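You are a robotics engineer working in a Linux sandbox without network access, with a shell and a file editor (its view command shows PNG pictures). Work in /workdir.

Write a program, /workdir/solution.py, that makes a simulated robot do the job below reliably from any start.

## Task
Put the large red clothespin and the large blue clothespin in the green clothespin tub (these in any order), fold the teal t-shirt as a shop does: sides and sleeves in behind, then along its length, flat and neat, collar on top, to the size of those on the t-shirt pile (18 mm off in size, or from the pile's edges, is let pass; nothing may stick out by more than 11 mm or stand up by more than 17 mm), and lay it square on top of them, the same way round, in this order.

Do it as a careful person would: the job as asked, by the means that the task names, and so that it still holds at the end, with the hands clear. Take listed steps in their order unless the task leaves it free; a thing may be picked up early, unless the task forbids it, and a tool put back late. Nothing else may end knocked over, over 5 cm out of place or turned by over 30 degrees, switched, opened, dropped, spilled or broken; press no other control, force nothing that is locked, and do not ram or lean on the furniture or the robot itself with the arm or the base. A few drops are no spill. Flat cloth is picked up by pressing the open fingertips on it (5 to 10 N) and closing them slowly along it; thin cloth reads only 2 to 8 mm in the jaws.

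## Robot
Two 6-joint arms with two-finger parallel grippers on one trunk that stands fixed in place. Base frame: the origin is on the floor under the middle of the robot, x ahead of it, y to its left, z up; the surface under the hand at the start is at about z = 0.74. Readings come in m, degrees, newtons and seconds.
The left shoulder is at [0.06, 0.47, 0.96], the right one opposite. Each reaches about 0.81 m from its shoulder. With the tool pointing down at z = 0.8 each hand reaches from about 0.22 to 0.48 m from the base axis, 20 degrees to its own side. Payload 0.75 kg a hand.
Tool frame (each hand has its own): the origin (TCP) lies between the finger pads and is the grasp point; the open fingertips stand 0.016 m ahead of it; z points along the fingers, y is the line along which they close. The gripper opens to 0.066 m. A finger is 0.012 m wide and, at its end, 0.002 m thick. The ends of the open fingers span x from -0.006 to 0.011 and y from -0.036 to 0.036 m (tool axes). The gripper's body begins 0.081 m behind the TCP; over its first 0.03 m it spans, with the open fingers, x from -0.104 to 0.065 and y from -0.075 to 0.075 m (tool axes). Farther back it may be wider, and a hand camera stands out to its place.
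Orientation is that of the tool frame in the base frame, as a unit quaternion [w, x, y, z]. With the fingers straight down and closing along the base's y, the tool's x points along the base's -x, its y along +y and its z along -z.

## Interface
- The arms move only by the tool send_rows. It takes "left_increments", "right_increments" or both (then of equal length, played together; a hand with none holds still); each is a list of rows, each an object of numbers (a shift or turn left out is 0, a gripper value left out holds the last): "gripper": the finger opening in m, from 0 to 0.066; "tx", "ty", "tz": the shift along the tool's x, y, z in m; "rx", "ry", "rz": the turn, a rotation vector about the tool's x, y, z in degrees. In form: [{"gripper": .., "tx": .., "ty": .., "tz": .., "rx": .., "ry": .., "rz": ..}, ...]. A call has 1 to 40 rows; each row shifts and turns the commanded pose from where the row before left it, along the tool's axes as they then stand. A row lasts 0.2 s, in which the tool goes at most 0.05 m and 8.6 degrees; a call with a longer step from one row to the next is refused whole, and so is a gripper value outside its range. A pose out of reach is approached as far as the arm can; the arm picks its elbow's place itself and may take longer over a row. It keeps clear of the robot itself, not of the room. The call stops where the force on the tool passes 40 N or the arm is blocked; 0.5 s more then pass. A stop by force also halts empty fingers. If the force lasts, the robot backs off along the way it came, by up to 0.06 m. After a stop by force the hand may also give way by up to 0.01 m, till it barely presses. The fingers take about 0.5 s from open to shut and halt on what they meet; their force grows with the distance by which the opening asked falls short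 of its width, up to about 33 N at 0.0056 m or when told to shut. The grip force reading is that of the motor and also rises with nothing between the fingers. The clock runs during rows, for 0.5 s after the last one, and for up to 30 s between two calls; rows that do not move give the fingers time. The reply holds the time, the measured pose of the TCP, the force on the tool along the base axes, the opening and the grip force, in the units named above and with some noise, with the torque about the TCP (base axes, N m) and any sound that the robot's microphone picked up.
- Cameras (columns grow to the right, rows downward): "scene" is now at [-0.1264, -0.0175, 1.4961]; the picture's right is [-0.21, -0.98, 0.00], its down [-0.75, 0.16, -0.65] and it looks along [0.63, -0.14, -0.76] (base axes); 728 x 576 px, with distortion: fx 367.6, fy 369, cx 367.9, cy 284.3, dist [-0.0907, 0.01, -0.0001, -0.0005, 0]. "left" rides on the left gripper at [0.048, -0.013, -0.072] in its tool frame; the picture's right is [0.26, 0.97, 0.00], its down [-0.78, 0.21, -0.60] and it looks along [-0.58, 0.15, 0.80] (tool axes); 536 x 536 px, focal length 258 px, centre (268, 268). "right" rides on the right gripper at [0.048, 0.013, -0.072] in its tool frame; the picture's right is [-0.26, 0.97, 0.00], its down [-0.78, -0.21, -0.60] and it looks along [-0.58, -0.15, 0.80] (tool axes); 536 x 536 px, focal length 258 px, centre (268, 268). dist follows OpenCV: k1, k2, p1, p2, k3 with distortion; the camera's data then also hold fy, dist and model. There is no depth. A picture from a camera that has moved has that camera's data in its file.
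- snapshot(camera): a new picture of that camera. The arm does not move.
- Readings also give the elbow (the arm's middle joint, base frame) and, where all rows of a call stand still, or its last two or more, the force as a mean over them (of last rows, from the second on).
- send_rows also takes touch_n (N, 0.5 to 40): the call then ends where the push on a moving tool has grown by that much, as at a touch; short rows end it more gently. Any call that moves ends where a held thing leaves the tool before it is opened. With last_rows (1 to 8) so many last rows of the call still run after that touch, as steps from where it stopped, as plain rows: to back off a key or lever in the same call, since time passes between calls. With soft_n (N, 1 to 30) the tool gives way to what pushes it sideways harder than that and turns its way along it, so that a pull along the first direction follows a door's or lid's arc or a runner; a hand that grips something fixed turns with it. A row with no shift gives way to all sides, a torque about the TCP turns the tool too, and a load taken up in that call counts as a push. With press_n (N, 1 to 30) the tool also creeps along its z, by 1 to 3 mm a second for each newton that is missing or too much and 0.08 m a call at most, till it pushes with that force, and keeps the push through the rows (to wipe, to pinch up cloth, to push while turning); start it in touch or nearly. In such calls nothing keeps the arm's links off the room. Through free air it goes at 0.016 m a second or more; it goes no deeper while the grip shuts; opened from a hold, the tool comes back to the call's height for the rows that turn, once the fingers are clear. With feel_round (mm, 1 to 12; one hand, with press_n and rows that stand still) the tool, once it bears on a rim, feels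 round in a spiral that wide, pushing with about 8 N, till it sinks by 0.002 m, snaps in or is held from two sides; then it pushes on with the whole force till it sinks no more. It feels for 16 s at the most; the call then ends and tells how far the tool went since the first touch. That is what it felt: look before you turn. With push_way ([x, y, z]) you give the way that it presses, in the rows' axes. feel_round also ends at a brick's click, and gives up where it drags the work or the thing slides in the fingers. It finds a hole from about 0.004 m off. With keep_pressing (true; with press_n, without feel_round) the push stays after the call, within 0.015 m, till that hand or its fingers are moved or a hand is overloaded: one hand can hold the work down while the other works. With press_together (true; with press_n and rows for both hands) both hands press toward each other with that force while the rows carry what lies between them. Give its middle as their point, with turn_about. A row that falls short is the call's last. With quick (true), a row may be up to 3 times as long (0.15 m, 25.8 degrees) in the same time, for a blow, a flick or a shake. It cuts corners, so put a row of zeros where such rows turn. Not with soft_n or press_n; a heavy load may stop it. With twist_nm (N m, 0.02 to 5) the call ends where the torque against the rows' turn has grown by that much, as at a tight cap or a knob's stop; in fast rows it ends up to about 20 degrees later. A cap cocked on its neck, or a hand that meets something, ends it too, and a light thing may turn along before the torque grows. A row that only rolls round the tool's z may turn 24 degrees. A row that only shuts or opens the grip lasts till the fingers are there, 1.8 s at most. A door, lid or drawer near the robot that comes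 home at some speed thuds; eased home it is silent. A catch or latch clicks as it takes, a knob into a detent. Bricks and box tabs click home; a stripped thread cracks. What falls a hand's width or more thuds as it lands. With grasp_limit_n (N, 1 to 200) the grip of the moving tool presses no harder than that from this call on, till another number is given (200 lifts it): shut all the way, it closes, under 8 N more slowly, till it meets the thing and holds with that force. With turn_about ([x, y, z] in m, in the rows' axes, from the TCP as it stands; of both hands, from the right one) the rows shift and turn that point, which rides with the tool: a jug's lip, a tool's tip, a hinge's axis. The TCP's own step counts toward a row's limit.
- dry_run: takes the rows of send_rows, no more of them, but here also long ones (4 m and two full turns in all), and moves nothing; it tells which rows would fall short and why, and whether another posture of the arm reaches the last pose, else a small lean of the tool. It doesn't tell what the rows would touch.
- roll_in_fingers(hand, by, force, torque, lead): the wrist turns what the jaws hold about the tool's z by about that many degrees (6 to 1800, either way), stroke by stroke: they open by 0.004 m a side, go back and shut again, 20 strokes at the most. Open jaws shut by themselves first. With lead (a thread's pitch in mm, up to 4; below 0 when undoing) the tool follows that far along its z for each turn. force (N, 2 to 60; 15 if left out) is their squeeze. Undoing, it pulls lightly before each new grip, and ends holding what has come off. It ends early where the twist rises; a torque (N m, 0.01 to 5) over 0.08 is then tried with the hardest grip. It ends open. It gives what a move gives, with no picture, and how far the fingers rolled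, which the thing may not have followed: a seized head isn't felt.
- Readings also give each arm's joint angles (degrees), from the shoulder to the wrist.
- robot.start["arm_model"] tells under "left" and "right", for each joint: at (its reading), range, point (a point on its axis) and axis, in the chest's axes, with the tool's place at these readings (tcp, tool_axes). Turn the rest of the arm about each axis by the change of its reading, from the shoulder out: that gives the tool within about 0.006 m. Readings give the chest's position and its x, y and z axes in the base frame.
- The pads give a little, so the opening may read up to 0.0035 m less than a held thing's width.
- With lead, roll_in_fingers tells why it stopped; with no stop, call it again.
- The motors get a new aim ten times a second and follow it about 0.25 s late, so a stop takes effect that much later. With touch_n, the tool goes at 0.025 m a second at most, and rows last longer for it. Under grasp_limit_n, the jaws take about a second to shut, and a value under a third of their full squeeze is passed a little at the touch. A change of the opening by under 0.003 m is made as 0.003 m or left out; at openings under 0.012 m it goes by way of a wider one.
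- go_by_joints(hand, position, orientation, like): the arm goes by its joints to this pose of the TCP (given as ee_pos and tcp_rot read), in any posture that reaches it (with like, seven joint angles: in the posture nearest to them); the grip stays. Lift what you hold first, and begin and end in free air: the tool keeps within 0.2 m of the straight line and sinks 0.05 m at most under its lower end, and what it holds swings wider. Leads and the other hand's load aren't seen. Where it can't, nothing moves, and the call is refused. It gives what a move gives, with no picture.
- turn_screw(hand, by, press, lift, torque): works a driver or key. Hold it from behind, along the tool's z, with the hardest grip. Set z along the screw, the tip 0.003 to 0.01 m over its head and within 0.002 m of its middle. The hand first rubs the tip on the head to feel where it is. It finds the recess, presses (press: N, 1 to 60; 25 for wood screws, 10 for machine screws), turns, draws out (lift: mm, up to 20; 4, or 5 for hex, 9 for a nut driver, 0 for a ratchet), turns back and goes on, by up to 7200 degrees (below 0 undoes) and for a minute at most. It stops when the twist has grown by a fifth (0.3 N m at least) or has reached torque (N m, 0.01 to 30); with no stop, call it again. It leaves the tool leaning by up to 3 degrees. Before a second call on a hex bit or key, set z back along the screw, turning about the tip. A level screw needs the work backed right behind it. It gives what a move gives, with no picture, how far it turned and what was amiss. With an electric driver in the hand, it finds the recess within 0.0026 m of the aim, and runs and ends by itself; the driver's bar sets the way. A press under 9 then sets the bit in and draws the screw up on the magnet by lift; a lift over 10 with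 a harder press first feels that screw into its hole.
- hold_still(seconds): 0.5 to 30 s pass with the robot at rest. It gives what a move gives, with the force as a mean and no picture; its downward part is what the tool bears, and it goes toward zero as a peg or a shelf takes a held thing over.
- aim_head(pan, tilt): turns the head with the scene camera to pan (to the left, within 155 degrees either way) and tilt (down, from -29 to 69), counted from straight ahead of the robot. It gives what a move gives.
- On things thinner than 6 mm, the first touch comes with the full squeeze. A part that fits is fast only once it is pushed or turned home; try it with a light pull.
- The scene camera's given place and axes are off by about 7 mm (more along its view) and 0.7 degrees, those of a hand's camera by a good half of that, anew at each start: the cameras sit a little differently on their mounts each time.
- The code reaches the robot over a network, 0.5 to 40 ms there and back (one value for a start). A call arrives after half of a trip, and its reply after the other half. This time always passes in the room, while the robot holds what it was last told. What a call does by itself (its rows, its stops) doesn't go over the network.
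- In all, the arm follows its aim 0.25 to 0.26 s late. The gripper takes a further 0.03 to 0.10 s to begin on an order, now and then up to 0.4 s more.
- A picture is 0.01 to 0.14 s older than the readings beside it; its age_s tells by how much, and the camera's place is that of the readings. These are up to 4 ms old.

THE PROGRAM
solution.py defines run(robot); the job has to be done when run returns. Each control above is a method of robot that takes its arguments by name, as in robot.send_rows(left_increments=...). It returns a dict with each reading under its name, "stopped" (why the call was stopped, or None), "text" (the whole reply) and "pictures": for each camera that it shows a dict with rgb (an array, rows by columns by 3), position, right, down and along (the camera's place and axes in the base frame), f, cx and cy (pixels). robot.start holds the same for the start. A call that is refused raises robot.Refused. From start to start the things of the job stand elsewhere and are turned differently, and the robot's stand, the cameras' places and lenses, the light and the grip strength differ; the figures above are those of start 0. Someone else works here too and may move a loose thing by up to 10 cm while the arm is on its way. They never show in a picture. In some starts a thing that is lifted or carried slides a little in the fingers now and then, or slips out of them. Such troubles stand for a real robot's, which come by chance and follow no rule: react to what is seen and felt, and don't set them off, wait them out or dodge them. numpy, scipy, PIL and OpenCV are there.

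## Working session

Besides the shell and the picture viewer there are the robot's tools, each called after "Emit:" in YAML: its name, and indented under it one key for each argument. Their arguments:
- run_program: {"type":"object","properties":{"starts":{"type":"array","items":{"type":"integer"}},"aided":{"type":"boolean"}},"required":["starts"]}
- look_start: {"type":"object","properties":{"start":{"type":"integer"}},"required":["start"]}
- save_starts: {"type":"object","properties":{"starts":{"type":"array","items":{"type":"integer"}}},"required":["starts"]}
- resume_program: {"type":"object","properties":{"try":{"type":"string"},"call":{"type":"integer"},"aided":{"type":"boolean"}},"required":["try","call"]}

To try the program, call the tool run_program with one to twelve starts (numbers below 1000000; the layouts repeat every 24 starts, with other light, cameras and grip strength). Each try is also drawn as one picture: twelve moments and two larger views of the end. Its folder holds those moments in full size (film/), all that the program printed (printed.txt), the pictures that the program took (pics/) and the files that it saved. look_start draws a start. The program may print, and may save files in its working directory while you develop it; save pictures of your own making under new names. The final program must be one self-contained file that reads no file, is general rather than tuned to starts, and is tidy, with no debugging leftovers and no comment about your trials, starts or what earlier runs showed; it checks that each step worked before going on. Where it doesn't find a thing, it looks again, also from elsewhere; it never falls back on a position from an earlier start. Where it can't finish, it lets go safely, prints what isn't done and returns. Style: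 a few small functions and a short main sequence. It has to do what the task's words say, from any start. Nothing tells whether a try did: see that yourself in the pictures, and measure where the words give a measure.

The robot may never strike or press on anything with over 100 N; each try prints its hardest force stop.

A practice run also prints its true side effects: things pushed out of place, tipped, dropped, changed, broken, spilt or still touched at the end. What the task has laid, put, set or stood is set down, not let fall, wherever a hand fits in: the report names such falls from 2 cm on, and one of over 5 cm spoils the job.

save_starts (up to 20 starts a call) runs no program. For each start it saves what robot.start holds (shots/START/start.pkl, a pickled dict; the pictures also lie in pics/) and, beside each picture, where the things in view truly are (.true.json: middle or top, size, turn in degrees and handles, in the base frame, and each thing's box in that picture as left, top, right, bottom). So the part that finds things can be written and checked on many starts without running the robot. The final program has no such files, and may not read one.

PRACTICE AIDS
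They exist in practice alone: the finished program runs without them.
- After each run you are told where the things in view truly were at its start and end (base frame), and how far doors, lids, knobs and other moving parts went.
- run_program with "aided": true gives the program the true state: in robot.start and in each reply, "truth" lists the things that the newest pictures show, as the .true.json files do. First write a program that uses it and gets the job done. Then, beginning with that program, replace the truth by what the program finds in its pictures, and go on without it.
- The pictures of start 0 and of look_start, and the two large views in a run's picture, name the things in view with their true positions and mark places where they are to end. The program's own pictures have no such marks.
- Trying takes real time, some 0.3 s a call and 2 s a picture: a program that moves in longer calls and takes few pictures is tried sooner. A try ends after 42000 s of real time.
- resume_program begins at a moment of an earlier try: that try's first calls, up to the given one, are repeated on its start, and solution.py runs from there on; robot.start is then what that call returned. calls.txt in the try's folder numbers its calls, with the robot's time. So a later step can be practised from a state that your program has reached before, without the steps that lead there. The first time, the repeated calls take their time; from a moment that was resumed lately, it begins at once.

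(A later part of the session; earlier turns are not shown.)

```bash
cd /workdir && cat src/a_geometry.py src/b_sight.py
```

```text
"""Puts the clothespins in their tub, then spreads the t-shirt, folds it and lays it on the pile.

A pose is [x, y, z, yaw, lean along x, lean along y], in m and degrees; with no lean the fingers point down.
A shirt's frame has its origin in the middle of the hem, u toward the collar and v across.
"""
import re
from contextlib import suppress

import cv2
import numpy as np
from scipy.spatial import cKDTree
from scipy.spatial.transform import Rotation as Rot

TABLE, PILE_TOP = 0.74, 0.781
BODY_WIDTH, SHIRT_LENGTH = 0.345, 0.485
PILE_LENGTH, PILE_WIDTH = 0.244, 0.215
# The shirt with its sides folded in: its width and direction, and how far apart and open the hands take it.
STRIP_WIDTH, STRIP_ANGLE, GRIP_SPAN, BITE = 0.197, -80, 0.1, 0.06
FAR_FOLD = {'left': 0.0905, 'right': 0.0975}
HANDS = ('left', 'right')
SIDE = {'left': 1, 'right': -1}
OTHER = {'left': 'right', 'right': 'left'}
SHOULDER = {h: np.array([0.06, 0.47 * s, 0.96]) for h, s in SIDE.items()}
DOWN = Rot.from_matrix(np.diag([-1.0, 1.0, -1.0]))
UP = np.array([0.0, 0.0, 1.0])
FINGERTIPS, GRIPPER_CORNER = np.array([0.002, 0.0, 0.016]), np.array([-0.104, 0.0, -0.081])
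# Lowest hue, highest hue and least saturation.
COLOURS = {'red': (-15, 12, 0.3), 'orange': (14, 27, 0.42), 'green': (110, 155, 0.33),
           'teal': (162, 203, 0.22), 'blue': (212, 240, 0.33)}
# Length, width, foot and top of the rigid things, by their colour.
THINGS = {'red': (0.084, 0.018, 0.745, 0.753), 'blue': (0.084, 0.018, 0.745, 0.753),
          'green': (0.124, 0.094, 0.744, 0.778)}
CELL = 0.002
GRID = np.stack(np.meshgrid(np.arange(0.1, 1.0, CELL), np.arange(-1.0, 0.75, CELL), [0.0], indexing='ij'), -1)[:, :, 0]


class Miss(Exception):
    """A step did not work."""


def need(condition, what):
    if not condition:
        raise Miss(what)


# ---------------------------------------------------------------- geometry

def unit(angle):
    return np.array([np.cos(np.radians(angle)), np.sin(np.radians(angle)), 0.0])


def heading(vector):
    return np.degrees(np.arctan2(vector[1], vector[0]))


def near_angle(angle, to, period=180.0):
    return to + (angle - to + period / 2) % period - period / 2


def at(point, z):
    return np.array([point[0], point[1], z], float)


def apart(p, q):
    return np.hypot(p[0] - q[0], p[1] - q[1])


def radial(hand, point):
    return heading(at(point, 0) - SHOULDER[hand])


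def rot(pose):
    return Rot.from_rotvec([pose[5], -pose[4], 0], degrees=True) * Rot.from_euler('z', pose[3], degrees=True) * DOWN


def pose_at(point, yaw, lean=0.0, toward=0.0):
    return np.array([*point, yaw, *(lean * unit(toward))[:2]], float)


def pose_from(hand, point, turn):
    z = turn.apply(UP)
    pose = pose_at(point, 0, np.degrees(np.arccos(np.clip(-z[2], -1, 1))), heading(z))
    pose[3] = near_angle(-np.degrees((rot(pose).inv() * turn).as_rotvec()[2]), radial(hand, point), 360)
    return pose


def shifted(pose, by):
    return pose + np.array([*by, 0, 0, 0])


def tips(pose):
    return pose[:3] + rot(pose).apply(FINGERTIPS)


def tips_over(pose, point):
    return shifted(pose, at(point, 0) - at(tips(pose), 0))


def landed(pose, opening, z):
    """The pose at the height at which its lowest fingertip is at z."""
    corners = rot(pose).apply([[x, y * opening / 2, 0.016] for x in (-0.006, 0.011) for y in (-1, 1)])
    return shifted(pose, UP * (z - corners[:, 2].min() - pose[2]))


def strain(hand, pose):
    """Above zero where the wrist is out of reach or the upper arm would lie too low."""
    wrist = pose[:3] - rot(pose).apply(UP * 0.2) - SHOULDER[hand]
    far = np.linalg.norm(wrist)
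    upper_arm = np.arcsin(wrist[2] / far) + np.arccos(min((far ** 2 + 0.0035) / (0.6116 * far), 1))
    return max(far - 0.588, (np.radians(11) - upper_arm) * 0.05)


def moved(hand, pose, by=(0, 0, 0), toward=None):
    """The shifted pose, leaning as much more as its reach takes."""
    pose = shifted(pose, by)
    degree = pose_at([0, 0, 0], 0, 1, radial(hand, pose) if toward is None else toward)
    while strain(hand, pose) > max(0, strain(hand, pose + degree)):
        pose = pose + degree
    return pose


def reach(hand, point, yaw=None, lean=0.0, toward=None):
    toward = radial(hand, point) if toward is None else toward
    return moved(hand, pose_at(point, radial(hand, point) if yaw is None else yaw, lean, toward), toward=toward)


def pair(middle, span, angle, z, yaws=None, lean=0):
    """Both hands on a level line that points from the right one to the left one at this angle."""
    return {h: reach(h, at(at(middle, 0) + unit(angle) * s * span / 2, z), yaws and yaws[h], lean)
            for h, s in SIDE.items()}


def straddling(hand, point, angle, out, pitch, cost):
    """The fingertips on a point, closing along angle and leaning out and back, as nearly as the wrist allows."""
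    give = np.stack(np.meshgrid(np.arange(-30, 73, 3), np.arange(-39, 55, 3), np.arange(-20, 21, 5)), -1).reshape(-1, 3)
    tries = give[np.argsort(np.linalg.norm(give * cost, axis=1))] + [out, pitch, angle]
    yaw = -90 * SIDE[hand]
    for some in np.split(tries, [30, 600]):
        turns = Rot.from_euler('xyz', some * [-SIDE[hand], -1, 1], degrees=True) * rot(pose_at(point, yaw))
        wrist = point - turns.apply(UP * 0.216) - SHOULDER[hand]
        far, way = np.linalg.norm(wrist, axis=1), np.arctan2(wrist[:, 1], wrist[:, 0])
        slope = np.arcsin(wrist[:, 2] / far) - np.arccos(np.minimum((far ** 2 - 0.0035) / (0.6 * far), 1))
        forearm = Rot.from_euler('ZY', np.c_[way, -np.pi / 2 - slope]) * DOWN
        roll, bend, twist = (forearm.inv() * turns).as_euler('ZYZ', degrees=True).T
        fits = (far < 0.588) & (turns.apply(UP)[:, 2] < -0.1) & (abs(roll) < 105)
        fits &= (bend * np.cos(np.radians(roll)) > 12) | (bend > 42)
        fits &= abs(near_angle(-twist, angle + yaw - np.degrees(way), 360)) < 166
        for i in np.flatnonzero(fits):
            pose = pose_from(hand, point - turns[i].apply(FINGERTIPS), turns[i])
            if strain(hand, pose) <= 0:
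                return pose
    return straddling(hand, point - unit(radial(hand, point)) * 0.004, angle, out, pitch, cost)


# ---------------------------------------------------------------- pictures

def white_of(rgb):
    least = rgb.min(2)
    return np.median(rgb[least >= np.percentile(least, 95)], axis=0).astype(np.float32)


def project(pic, points):
    rays = np.asarray(points, float) - pic['position']
    depth = np.maximum(rays @ pic['along'], 1e-3)
    x, y = rays @ pic['right'] / depth, rays @ pic['down'] / depth
    k1, k2, p1, p2, k3 = pic.get('dist', np.zeros(5))
    r2 = np.minimum(x * x + y * y, 4.0)
    gain = 1 + r2 * (k1 + r2 * (k2 + r2 * k3))
    x, y = x * gain + 2 * p1 * x * y + p2 * (r2 + 2 * x * x), y * gain + 2 * p2 * x * y + p1 * (r2 + 2 * y * y)
    return np.stack([pic['cx'] + pic['f'] * x, pic['cy'] + pic.get('fy', pic['f']) * y], -1)


def view_of(pic, points):
    """The white-balanced colours that the picture shows at a grid of points."""
    pixels = project(pic, points).astype(np.float32)
    return cv2.remap(pic['rgb'].astype(np.float32) / pic['white'], pixels[..., 0], pixels[..., 1], cv2.INTER_LINEAR)


def square(half, step):
    steps = np.arange(-half, half + 1) * step
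    return np.stack(np.meshgrid(steps, steps, [0.0], indexing='ij'), -1)[:, :, 0]


def signs(pic, points, colour):
    """1 where the points have this colour, -1 where they show the bare table and 0 where something else is seen."""
    low, high, least = COLOURS[colour]
    hue, sat, val = cv2.split(cv2.cvtColor(cv2.GaussianBlur(view_of(pic, points), (0, 0), 0.8), cv2.COLOR_RGB2HSV))
    coloured = ((hue - low) % 360 < high - low) & (sat > least) & (val > 0.08)
    return np.where(coloured, 1, -1 * ((val > 0.3) & (sat <= least))).astype(np.float32)


def table_edges(pic):
    """The x of the table's front edge and the y of its left edge."""
    view = view_of(pic, GRID + UP * TABLE)
    white = (view.min(2) > 0.6) & (view.min(2) > 0.8 * view.max(2))
    front = np.argmax(white[:, abs(GRID[0, :, 1] + 0.1) < 0.4].mean(1) > 0.3)
    left = np.flatnonzero(white[front + 10:front + 200].mean(0) > 0.3).max(initial=0)
    return GRID[front, 0, 0], GRID[0, left, 1]


def footprint(pic, colour, points):
    """The signs of a rigid thing's colour, with its gaps filled and its height taken out."""
    _, width, *heights = THINGS[colour]
    brush = cv2.getStructuringElement(cv2.MORPH_ELLIPSE, (2 * int(width / 4 / CELL) + 1,) * 2)
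    layers = [signs(pic, points + UP * z, colour) for z in heights]
    return np.minimum(*(np.where(cv2.morphologyEx(layer.clip(0), cv2.MORPH_CLOSE, brush), 1, layer) for layer in layers))


def beyond(cells, colour, yaw):
    """How far the cells lie outside a rigid thing that stands in their middle."""
    length, width = THINGS[colour][:2]
    return np.maximum(abs(cells @ unit(yaw)) - length / 2, abs(cells @ unit(yaw + 90)) - width / 2)


def locate(pic, colour, points, least=0.4):
    """Middle and yaw of the rigid thing of this colour, or None: a rectangle is fitted to what is seen of it."""
    seen = footprint(pic, colour, points)

    def fit(yaw):
        out = beyond(square(45, CELL), colour, yaw)
        inside, around = (np.float32(band / band.sum()) for band in (abs(out + 0.006) < 0.006, abs(out - 0.006) < 0.006))
        score = cv2.filter2D(seen, -1, inside - around) * (cv2.filter2D(seen.clip(0), -1, inside) > 0.15)
        return score.max() / 2, yaw, score.argmax()

    rough = max(map(fit, range(-90, 90, 12)))[1]
    score, yaw, cell = max(map(fit, range(rough - 8, rough + 9, 2)))
    return (points.reshape(-1, 3)[cell], yaw) if score > least else None


def in_tub(pic, tub, colour):
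    cells = square(50, CELL)
    return (signs(pic, at(tub[0], 0.756) + cells, colour)[beyond(cells, 'green', tub[1]) < -0.004] > 0).sum() > 50


def offset(scene, close, point, colour):
    """How far from its place in the scene picture a hand's camera finds what lies round this point."""
    wide, narrow = signs(scene, point + square(65, 0.001), colour), signs(close, point + square(40, 0.001), colour)
    weight = np.exp(-(square(40, 1) ** 2).sum(2) / 1250).astype(np.float32)
    score = cv2.matchTemplate(cv2.GaussianBlur(wide, (0, 0), 2), narrow * weight, cv2.TM_CCORR)
    score /= (abs(narrow) * weight).sum() + 1
    best = (score - 1e-4 * (square(25, 1) ** 2).sum(2)).argmax()
    return -square(25, 0.001).reshape(-1, 3)[best] * (score.flat[best] > 0.7)


def mount_error(pic, pose, opening):
    """How far a hand's camera sits from its given place, told from where it sees the open fingertips."""
    rgb = cv2.GaussianBlur(pic['rgb'].astype(np.float32), (0, 0), 1.0) / white_of(pic['rgb'])
    dark = ((rgb.max(2) < 0.36) & (np.ptp(rgb, axis=2) < 0.06)).astype(np.uint8)
    labels = cv2.connectedComponents(cv2.morphologyEx(dark, cv2.MORPH_OPEN, np.ones((3, 3))))[1]
    rows, columns = np.nonzero(np.isin(labels, labels[400][labels[400] > 0]))
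    if not len(rows):
        return np.zeros(3)
    terms, shifts = [], []
    for side in (-1, 1):
        end = pose[:3] + rot(pose).apply([0.0066, side * (opening / 2 + 0.0011), 0.016])
        pixel = project(pic, end)
        score = np.where(np.hypot(columns - pixel[0], rows - pixel[1]) < 35, -rows - side * 0.6 * columns, -1e4)
        apex = score > score.max() - 1.5
        terms += [[-pic['f'], 0, pixel[0] - pic['cx']], [0, -pic['f'], pixel[1] - pic['cy']]]
        shifts += list(([columns[apex].mean(), rows[apex].mean()] - pixel) * ((end - pic['position']) @ pic['along']))
    error, misfit = np.linalg.lstsq(terms, shifts, rcond=None)[:2]
    return error if misfit[0] < 0.16 else np.zeros(3)


# ---------------------------------------------------------------- the shirt's outline

def cloth(pic, z=TABLE + 0.004, colour='teal', points=GRID):
    """The outline of the largest cloth of this colour, taken to lie at this height."""
    mask = (signs(pic, points + UP * z, colour) > 0).astype(np.uint8)
    line = max(cv2.findContours(mask, cv2.RETR_EXTERNAL, cv2.CHAIN_APPROX_NONE)[0], key=cv2.contourArea, default=[])
    need(len(line) > 100, f'the {colour} t-shirt is not seen')
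    return points[line[:, 0, 1], line[:, 0, 0]]


def box(outline):
    """Middle and yaw of the rectangle round a folded shirt whose collar points away from the robot."""
    middle, _, angle = cv2.minAreaRect(outline[:, :2].astype(np.float32))
    return at(middle, 0), near_angle(angle, 0, 90)


def area(outline):
    return cv2.contourArea(outline[:, :2].astype(np.float32))


def tip(outline, angle, depth=0.01):
    along = outline @ unit(angle)
    return outline[along > along.max() - depth].mean(0)


def inward(point, outline, by):
    way = outline.mean(0) - point
    return point + way / np.linalg.norm(way) * by


def ends(outline, origin, angle, aside):
    """Where a line along this angle, so far to the left of the origin, enters and leaves the outline."""
    off = abs((outline - origin) @ unit(angle + 90) - aside)
    along = (outline[off < off.min() + 0.005] - origin) @ unit(angle)
    return along.min(), along.max()


def hem_angle(outline):
    """The direction from hem to collar and how badly the outline's end there fits an open hem."""
    tree = cKDTree(outline)
    shape = np.array([(0, v) for v in np.linspace(-1, 1, 11)] + [(u, v) for u in np.linspace(0.03, 0.15, 5) for v in (-1, 1)])

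    def misfit(angle):
        u, v = unit(angle), unit(angle + 90)
        start = np.percentile(outline @ u, 5)
        across = outline[outline @ u < start + 0.1] @ v
        origin = u * start + v * (across.max() + across.min()) / 2
        return tree.query(origin + shape[:, :1] * u + shape[:, 1:] * v * 0.168)[0].mean()

    angle = min(range(-270, 90, 3), key=misfit)
    return angle, misfit(angle)


def side_line(outline, angle, side, low=0.04, high=0.19):
    """The hem end and the direction of the shirt's left (1) or right (-1) edge, as seen from the hem."""
    for _ in range(3):
        u, v = outline @ unit(angle), outline @ unit(angle + 90)
        start = np.percentile(u, 6)
        band = (u > start + low) & (u < start + high)
        need(band.any(), 'the t-shirt has no straight edge')
        band &= side * (v - (v[band].max() + v[band].min()) / 2) > 0
        angle += np.degrees(np.polyfit(u[band], v[band], 1)[0])
    return unit(angle) * np.percentile(outline @ unit(angle), 6) + unit(angle + 90) * np.median(outline[band] @ unit(angle + 90)), angle


def collar(outline, origin, angle):
    """The middle between the collar's two points, or None where they do not stand out."""
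    u, v = (outline - origin) @ unit(angle), (outline - origin) @ unit(angle + 90)
    sides = [outline[(s * v > 0.025) & (s * v < 0.085) & (u > SHIRT_LENGTH - 0.03)] for s in (1, -1)]
    if not all(map(len, sides)):
        return None
    a, b = (tip(side, angle, 0.003) for side in sides)
    middle = (a + b) / 2
    notch = (middle - origin) @ unit(angle) - ends(outline, origin, angle, (middle - origin) @ unit(angle + 90))[1]
    return middle if 0.085 < apart(a, b) < 0.13 and notch > 0.005 and abs((a - b) @ unit(angle)) < 0.025 else None


def front_rib(pic, neck, angle):
    """How much darker than the chest the arc is on which the collar's rib lies on the front."""
    arc = np.radians(np.linspace(-55, 55, 23))[:, None]
    radii = np.r_[np.linspace(-0.013, -0.003, 6), np.linspace(0.004, 0.018, 6)]

    def contrast(depth, aside):
        u, v = -(depth + radii) * np.cos(arc), aside + (0.064 + radii) * np.sin(arc)
        grey = view_of(pic, at(neck, TABLE + 0.005) + u[..., None] * unit(angle) + v[..., None] * unit(angle + 90))[..., 1]
        return np.median(1 - grey[:, :6].mean(1) / grey[:, 6:].mean(1))

    return max(contrast(depth, aside) for depth in np.arange(0.066, 0.086, 0.003) for aside in (-0.005, 0, 0.005))
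```

```bash
cd /workdir && cat src/c_arms.py
```

```text
# ---------------------------------------------------------------- the arms

def leg(poses, opening=None, step=0.045, rows=1):
    """A straight move of hands to their poses; hands that are only named stay where they are."""
    return poses if isinstance(poses, dict) else dict.fromkeys(poses), opening, step, rows


def rows_needed(start, goal, step):
    way = np.linspace(start, goal, 5)
    turn = 4 * max(np.degrees((rot(a).inv() * rot(b)).magnitude()) for a, b in zip(way, way[1:]))
    return int(np.ceil(max(np.linalg.norm((goal - start)[:3]) / step, turn / 8)))


def row(start, goal):
    back = rot(start).inv()
    numbers = *back.apply((goal - start)[:3]), *(back * rot(goal)).as_rotvec(degrees=True)
    return dict(zip(('tx', 'ty', 'tz', 'rx', 'ry', 'rz'), map(float, numbers)))


class Arms:
    """The robot, with the poses that it was last told and what is known of its cameras' errors."""

    def __init__(self, robot):
        self.robot, self.reading, self.errors = robot, robot.start, []
        self.aim = {h: self.pose(h) for h in HANDS}
        pictures = robot.start['pictures']
        self.white = {camera: white_of(pic['rgb']) for camera, pic in pictures.items()}
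        self.mount = {h: mount_error(pictures[h], self.pose(h), self.width(h)) for h in HANDS}

    def pose(self, hand):
        turn = Rot.from_quat(np.roll(self.reading[hand + '_tcp_rot'], -1))
        return pose_from(hand, self.reading[hand + '_ee_pos'], turn)

    def width(self, hand):
        return min(self.reading[hand + '_grip_width'], 0.066)

    def holds(self, hand):
        return 0.0008 < self.width(hand) < 0.02

    def look(self, camera='scene'):
        pic = {**self.robot.snapshot(camera=camera)['pictures'][camera], 'camera': camera, 'white': self.white[camera]}
        if camera == 'scene':
            error = np.median(self.errors[-7:] or [np.zeros(3)], axis=0)
        else:
            error = self.mount[camera] @ [pic['right'], pic['down'], pic['along']]
        return {**pic, 'error': error, 'position': pic['position'] + error}

    def learn(self, pic, off):
        """Notes that a hand found a thing so far from where the picture showed it."""
        if pic['camera'] == 'scene' and np.linalg.norm(off) < 0.035:
            self.errors.append(pic['error'] + off)

    def play(self, *legs):
        """Plays the legs one after the other; a leg that is out of reach is followed as far as it goes."""
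        rows = {h: [] for h in HANDS if any(h in poses for poses, *_ in legs)}
        widths, ends_at = {h: self.width(h) for h in rows}, [0]
        for poses, opening, step, count in legs:
            goals = {h: self.aim[h] if poses.get(h) is None else poses[h] for h in rows}
            count = max(count, *(rows_needed(self.aim[h], goals[h], step) for h in rows))
            for h in rows:
                way = np.linspace(self.aim[h], goals[h], count + 1)
                rows[h] += map(row, way, way[1:])
                if h in poses and opening is not None and abs(opening - widths[h]) > 0.001:
                    for one, width in zip(rows[h][-count:], np.linspace(widths[h], opening, count + 1)[1:]):
                        one['gripper'] = widths[h] = float(width)
            self.aim.update(goals)
            ends_at.append(ends_at[-1] + count)
        for first in range(0, ends_at[-1], 40):
            self.reading = self.robot.send_rows(**{h + '_increments': rows[h][first:first + 40] for h in rows})
            short = re.search(r'out of reach.*?row (\d+)', self.reading['text'])
            if short or self.reading['stopped']:
                self.aim.update({h: self.pose(h) for h in rows})
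                need(not self.reading['stopped'], self.reading['stopped'])
                done = np.searchsorted(ends_at, first + int(short[1]))
                return self.play(leg(list(legs[done - 1][0]), legs[done - 1][1]), *legs[done:])


def raised(poses, by):
    return {h: moved(h, pose, UP * by) for h, pose in poses.items()}


def park(arms, hands=HANDS):
    arms.play(leg(raised({h: arms.aim[h] for h in hands}, 0.07)),
              leg({h: pose_at([0.33, 0.5 * SIDE[h], 1.0], 0) for h in hands}))


def let_go(arms, opening=0.035, hands=HANDS):
    arms.play(leg({h: shifted(arms.aim[h], UP * 0.003) for h in hands}, opening, rows=2))
    park(arms, hands)


def trail(arms, hand):
    """Lets the cloth hang from one hand and draws it out over the table toward that hand's side."""
    side, yaw = SIDE[hand], arms.aim[hand][3]
    way = ((0.44, 0.05, 1.0), (0.42, -0.07, 1.28), (0.42, -0.07, 1.28), (0.4, 0.17, 1.07), (0.38, 0.38, 0.86))
    arms.play(*(leg({hand: reach(hand, [x, y * side, z], near_angle(yaw, -40 * side, 360), 20)}, rows=2) for x, y, z in way))


def put_down(arms):
    """After a miss: lowers whatever is still held, lets go and clears the view."""
    holding = [h for h in HANDS if arms.holds(h)]
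    with suppress(Miss):
        if len(holding) == 1 and arms.aim[holding[0]][2] > 0.87:
            let_go(arms, hands=[OTHER[holding[0]]])
            trail(arms, holding[0])
        if holding:
            arms.play(leg({h: moved(h, arms.aim[h], UP * min(0, 0.765 - arms.aim[h][2])) for h in holding}, step=0.02))
    with suppress(Miss):
        let_go(arms)


def attempt(arms, tries, step, *args):
    for tries_left in reversed(range(tries)):
        try:
            return step(arms, *args)
        except Miss:
            put_down(arms)
            if not tries_left:
                raise


# ---------------------------------------------------------------- clothespins and tub

def find(arms, colour, site):
    """A picture that shows a rigid thing, and its place; the hands' cameras help where the head's does not see it."""
    for camera in ('scene', *HANDS):
        if camera in HANDS:
            arms.play(leg({camera: reach(camera, [0.42, 0.22 * SIDE[camera], 1.05], 0)}))
        pic = arms.look(camera)
        if camera in HANDS:
            park(arms, [camera])
        place = locate(pic, colour, GRID[:, GRID[0, :, 1] < site.left])
        if place:
            return pic, place
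    raise Miss(f'nothing {colour} is seen')


def take(arms, pose, lift, thinnest):
    poses = {'left': shifted(pose, at(arms.aim['left'] - arms.pose('left'), 0) * 0.5)}
    arms.play(leg(raised(poses, 0.03)), leg(poses, step=0.015), leg(['left'], 0.0), leg(raised(poses, lift), step=0.03))
    need(thinnest < arms.width('left') < 0.022, 'the grip is empty')


def take_pin(arms, site, colour):
    """Comes down on a clothespin, looking at it again from two heights, and lifts it."""
    def on_pin(middle, yaw):
        return reach('left', at(middle, 0.757), near_angle(yaw, radial('left', middle)))

    pic, seen = find(arms, colour, site)
    pin = seen
    for height in (0.09, 0.035):
        poses = {'left': on_pin(*pin)}
        arms.play(leg(raised(poses, 0.09), 0.045), leg(raised(poses, height)))
        pin = locate(arms.look('left'), colour, pin[0] + square(90, CELL))
        need(pin, f'the {colour} clothespin is not where it was seen')
    arms.learn(pic, pin[0] - seen[0])
    take(arms, on_pin(*pin), 0.075, 0.01)


def over_tub(arms, site, tub, pose_for, opening=None):
    """Brings the left hand over the tub and follows it if it has been moved meanwhile."""
    for _ in range(4):
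        arms.play(leg(raised({'left': pose_for(*tub)}, 0.07), opening))
        before, tub = tub, locate(arms.look(), 'green', tub[0] + square(100, CELL), 0.3)
        if tub is None:
            arms.play(leg({'left': reach('left', [0.32, site.left - 0.08, 0.85])}))
            tub = find(arms, 'green', site)[1]
        elif apart(before[0], tub[0]) < 0.025 and abs(near_angle(before[1] - tub[1], 0)) < 15:
            return tub
    raise Miss('the tub is not where it was seen')


def stow_pin(arms, site, colour, aside):
    def in_lane(middle, yaw):
        yaw = near_angle(yaw, radial('left', middle))
        pose = reach('left', at(middle + unit(yaw + 90) * aside, 0.759), yaw)
        return moved('left', pose, at(pose[4:], 0) * 0.0002)

    pic, tub = find(arms, 'green', site)
    if in_tub(pic, tub, colour):
        return
    take_pin(arms, site, colour)
    tub = over_tub(arms, site, tub, in_lane)
    need(arms.holds('left'), f'the {colour} clothespin slipped out')
    poses = {'left': shifted(in_lane(*tub), at(arms.aim['left'] - arms.pose('left'), 0) * 0.5)}
    arms.play(leg(raised(poses, 0.06)), leg(poses, step=0.02), leg(['left'], rows=3), leg(['left'], 0.025, rows=2),
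              leg(raised(poses, 0.09)))
    need(in_tub(arms.look('left'), tub, colour), f'the {colour} clothespin is not in the tub')
    park(arms, ['left'])


def carry_tub(arms, site, goal):
    """Carries the tub by its nearer long wall, just clear of the table."""
    def on_wall(middle, yaw):
        way = radial('left', (middle + goal) / 2)
        wall = middle - unit(near_angle(yaw + 90, way)) * 0.046
        pose = moved('left', reach('left', at(wall, 0.777), near_angle(yaw, way)), goal - middle)
        return shifted(pose, middle - goal)

    tub = over_tub(arms, site, find(arms, 'green', site)[1], on_wall, 0.035)
    take(arms, on_wall(*tub), 0.015, 0.0008)
    poses = {'left': shifted(on_wall(*tub), goal - tub[0])}
    arms.play(leg(raised(poses, 0.015), step=0.03), leg(poses))
    let_go(arms, hands=['left'])
    need(apart(find(arms, 'green', site)[1][0], goal) < 0.035, 'the tub is not where it should be')
```

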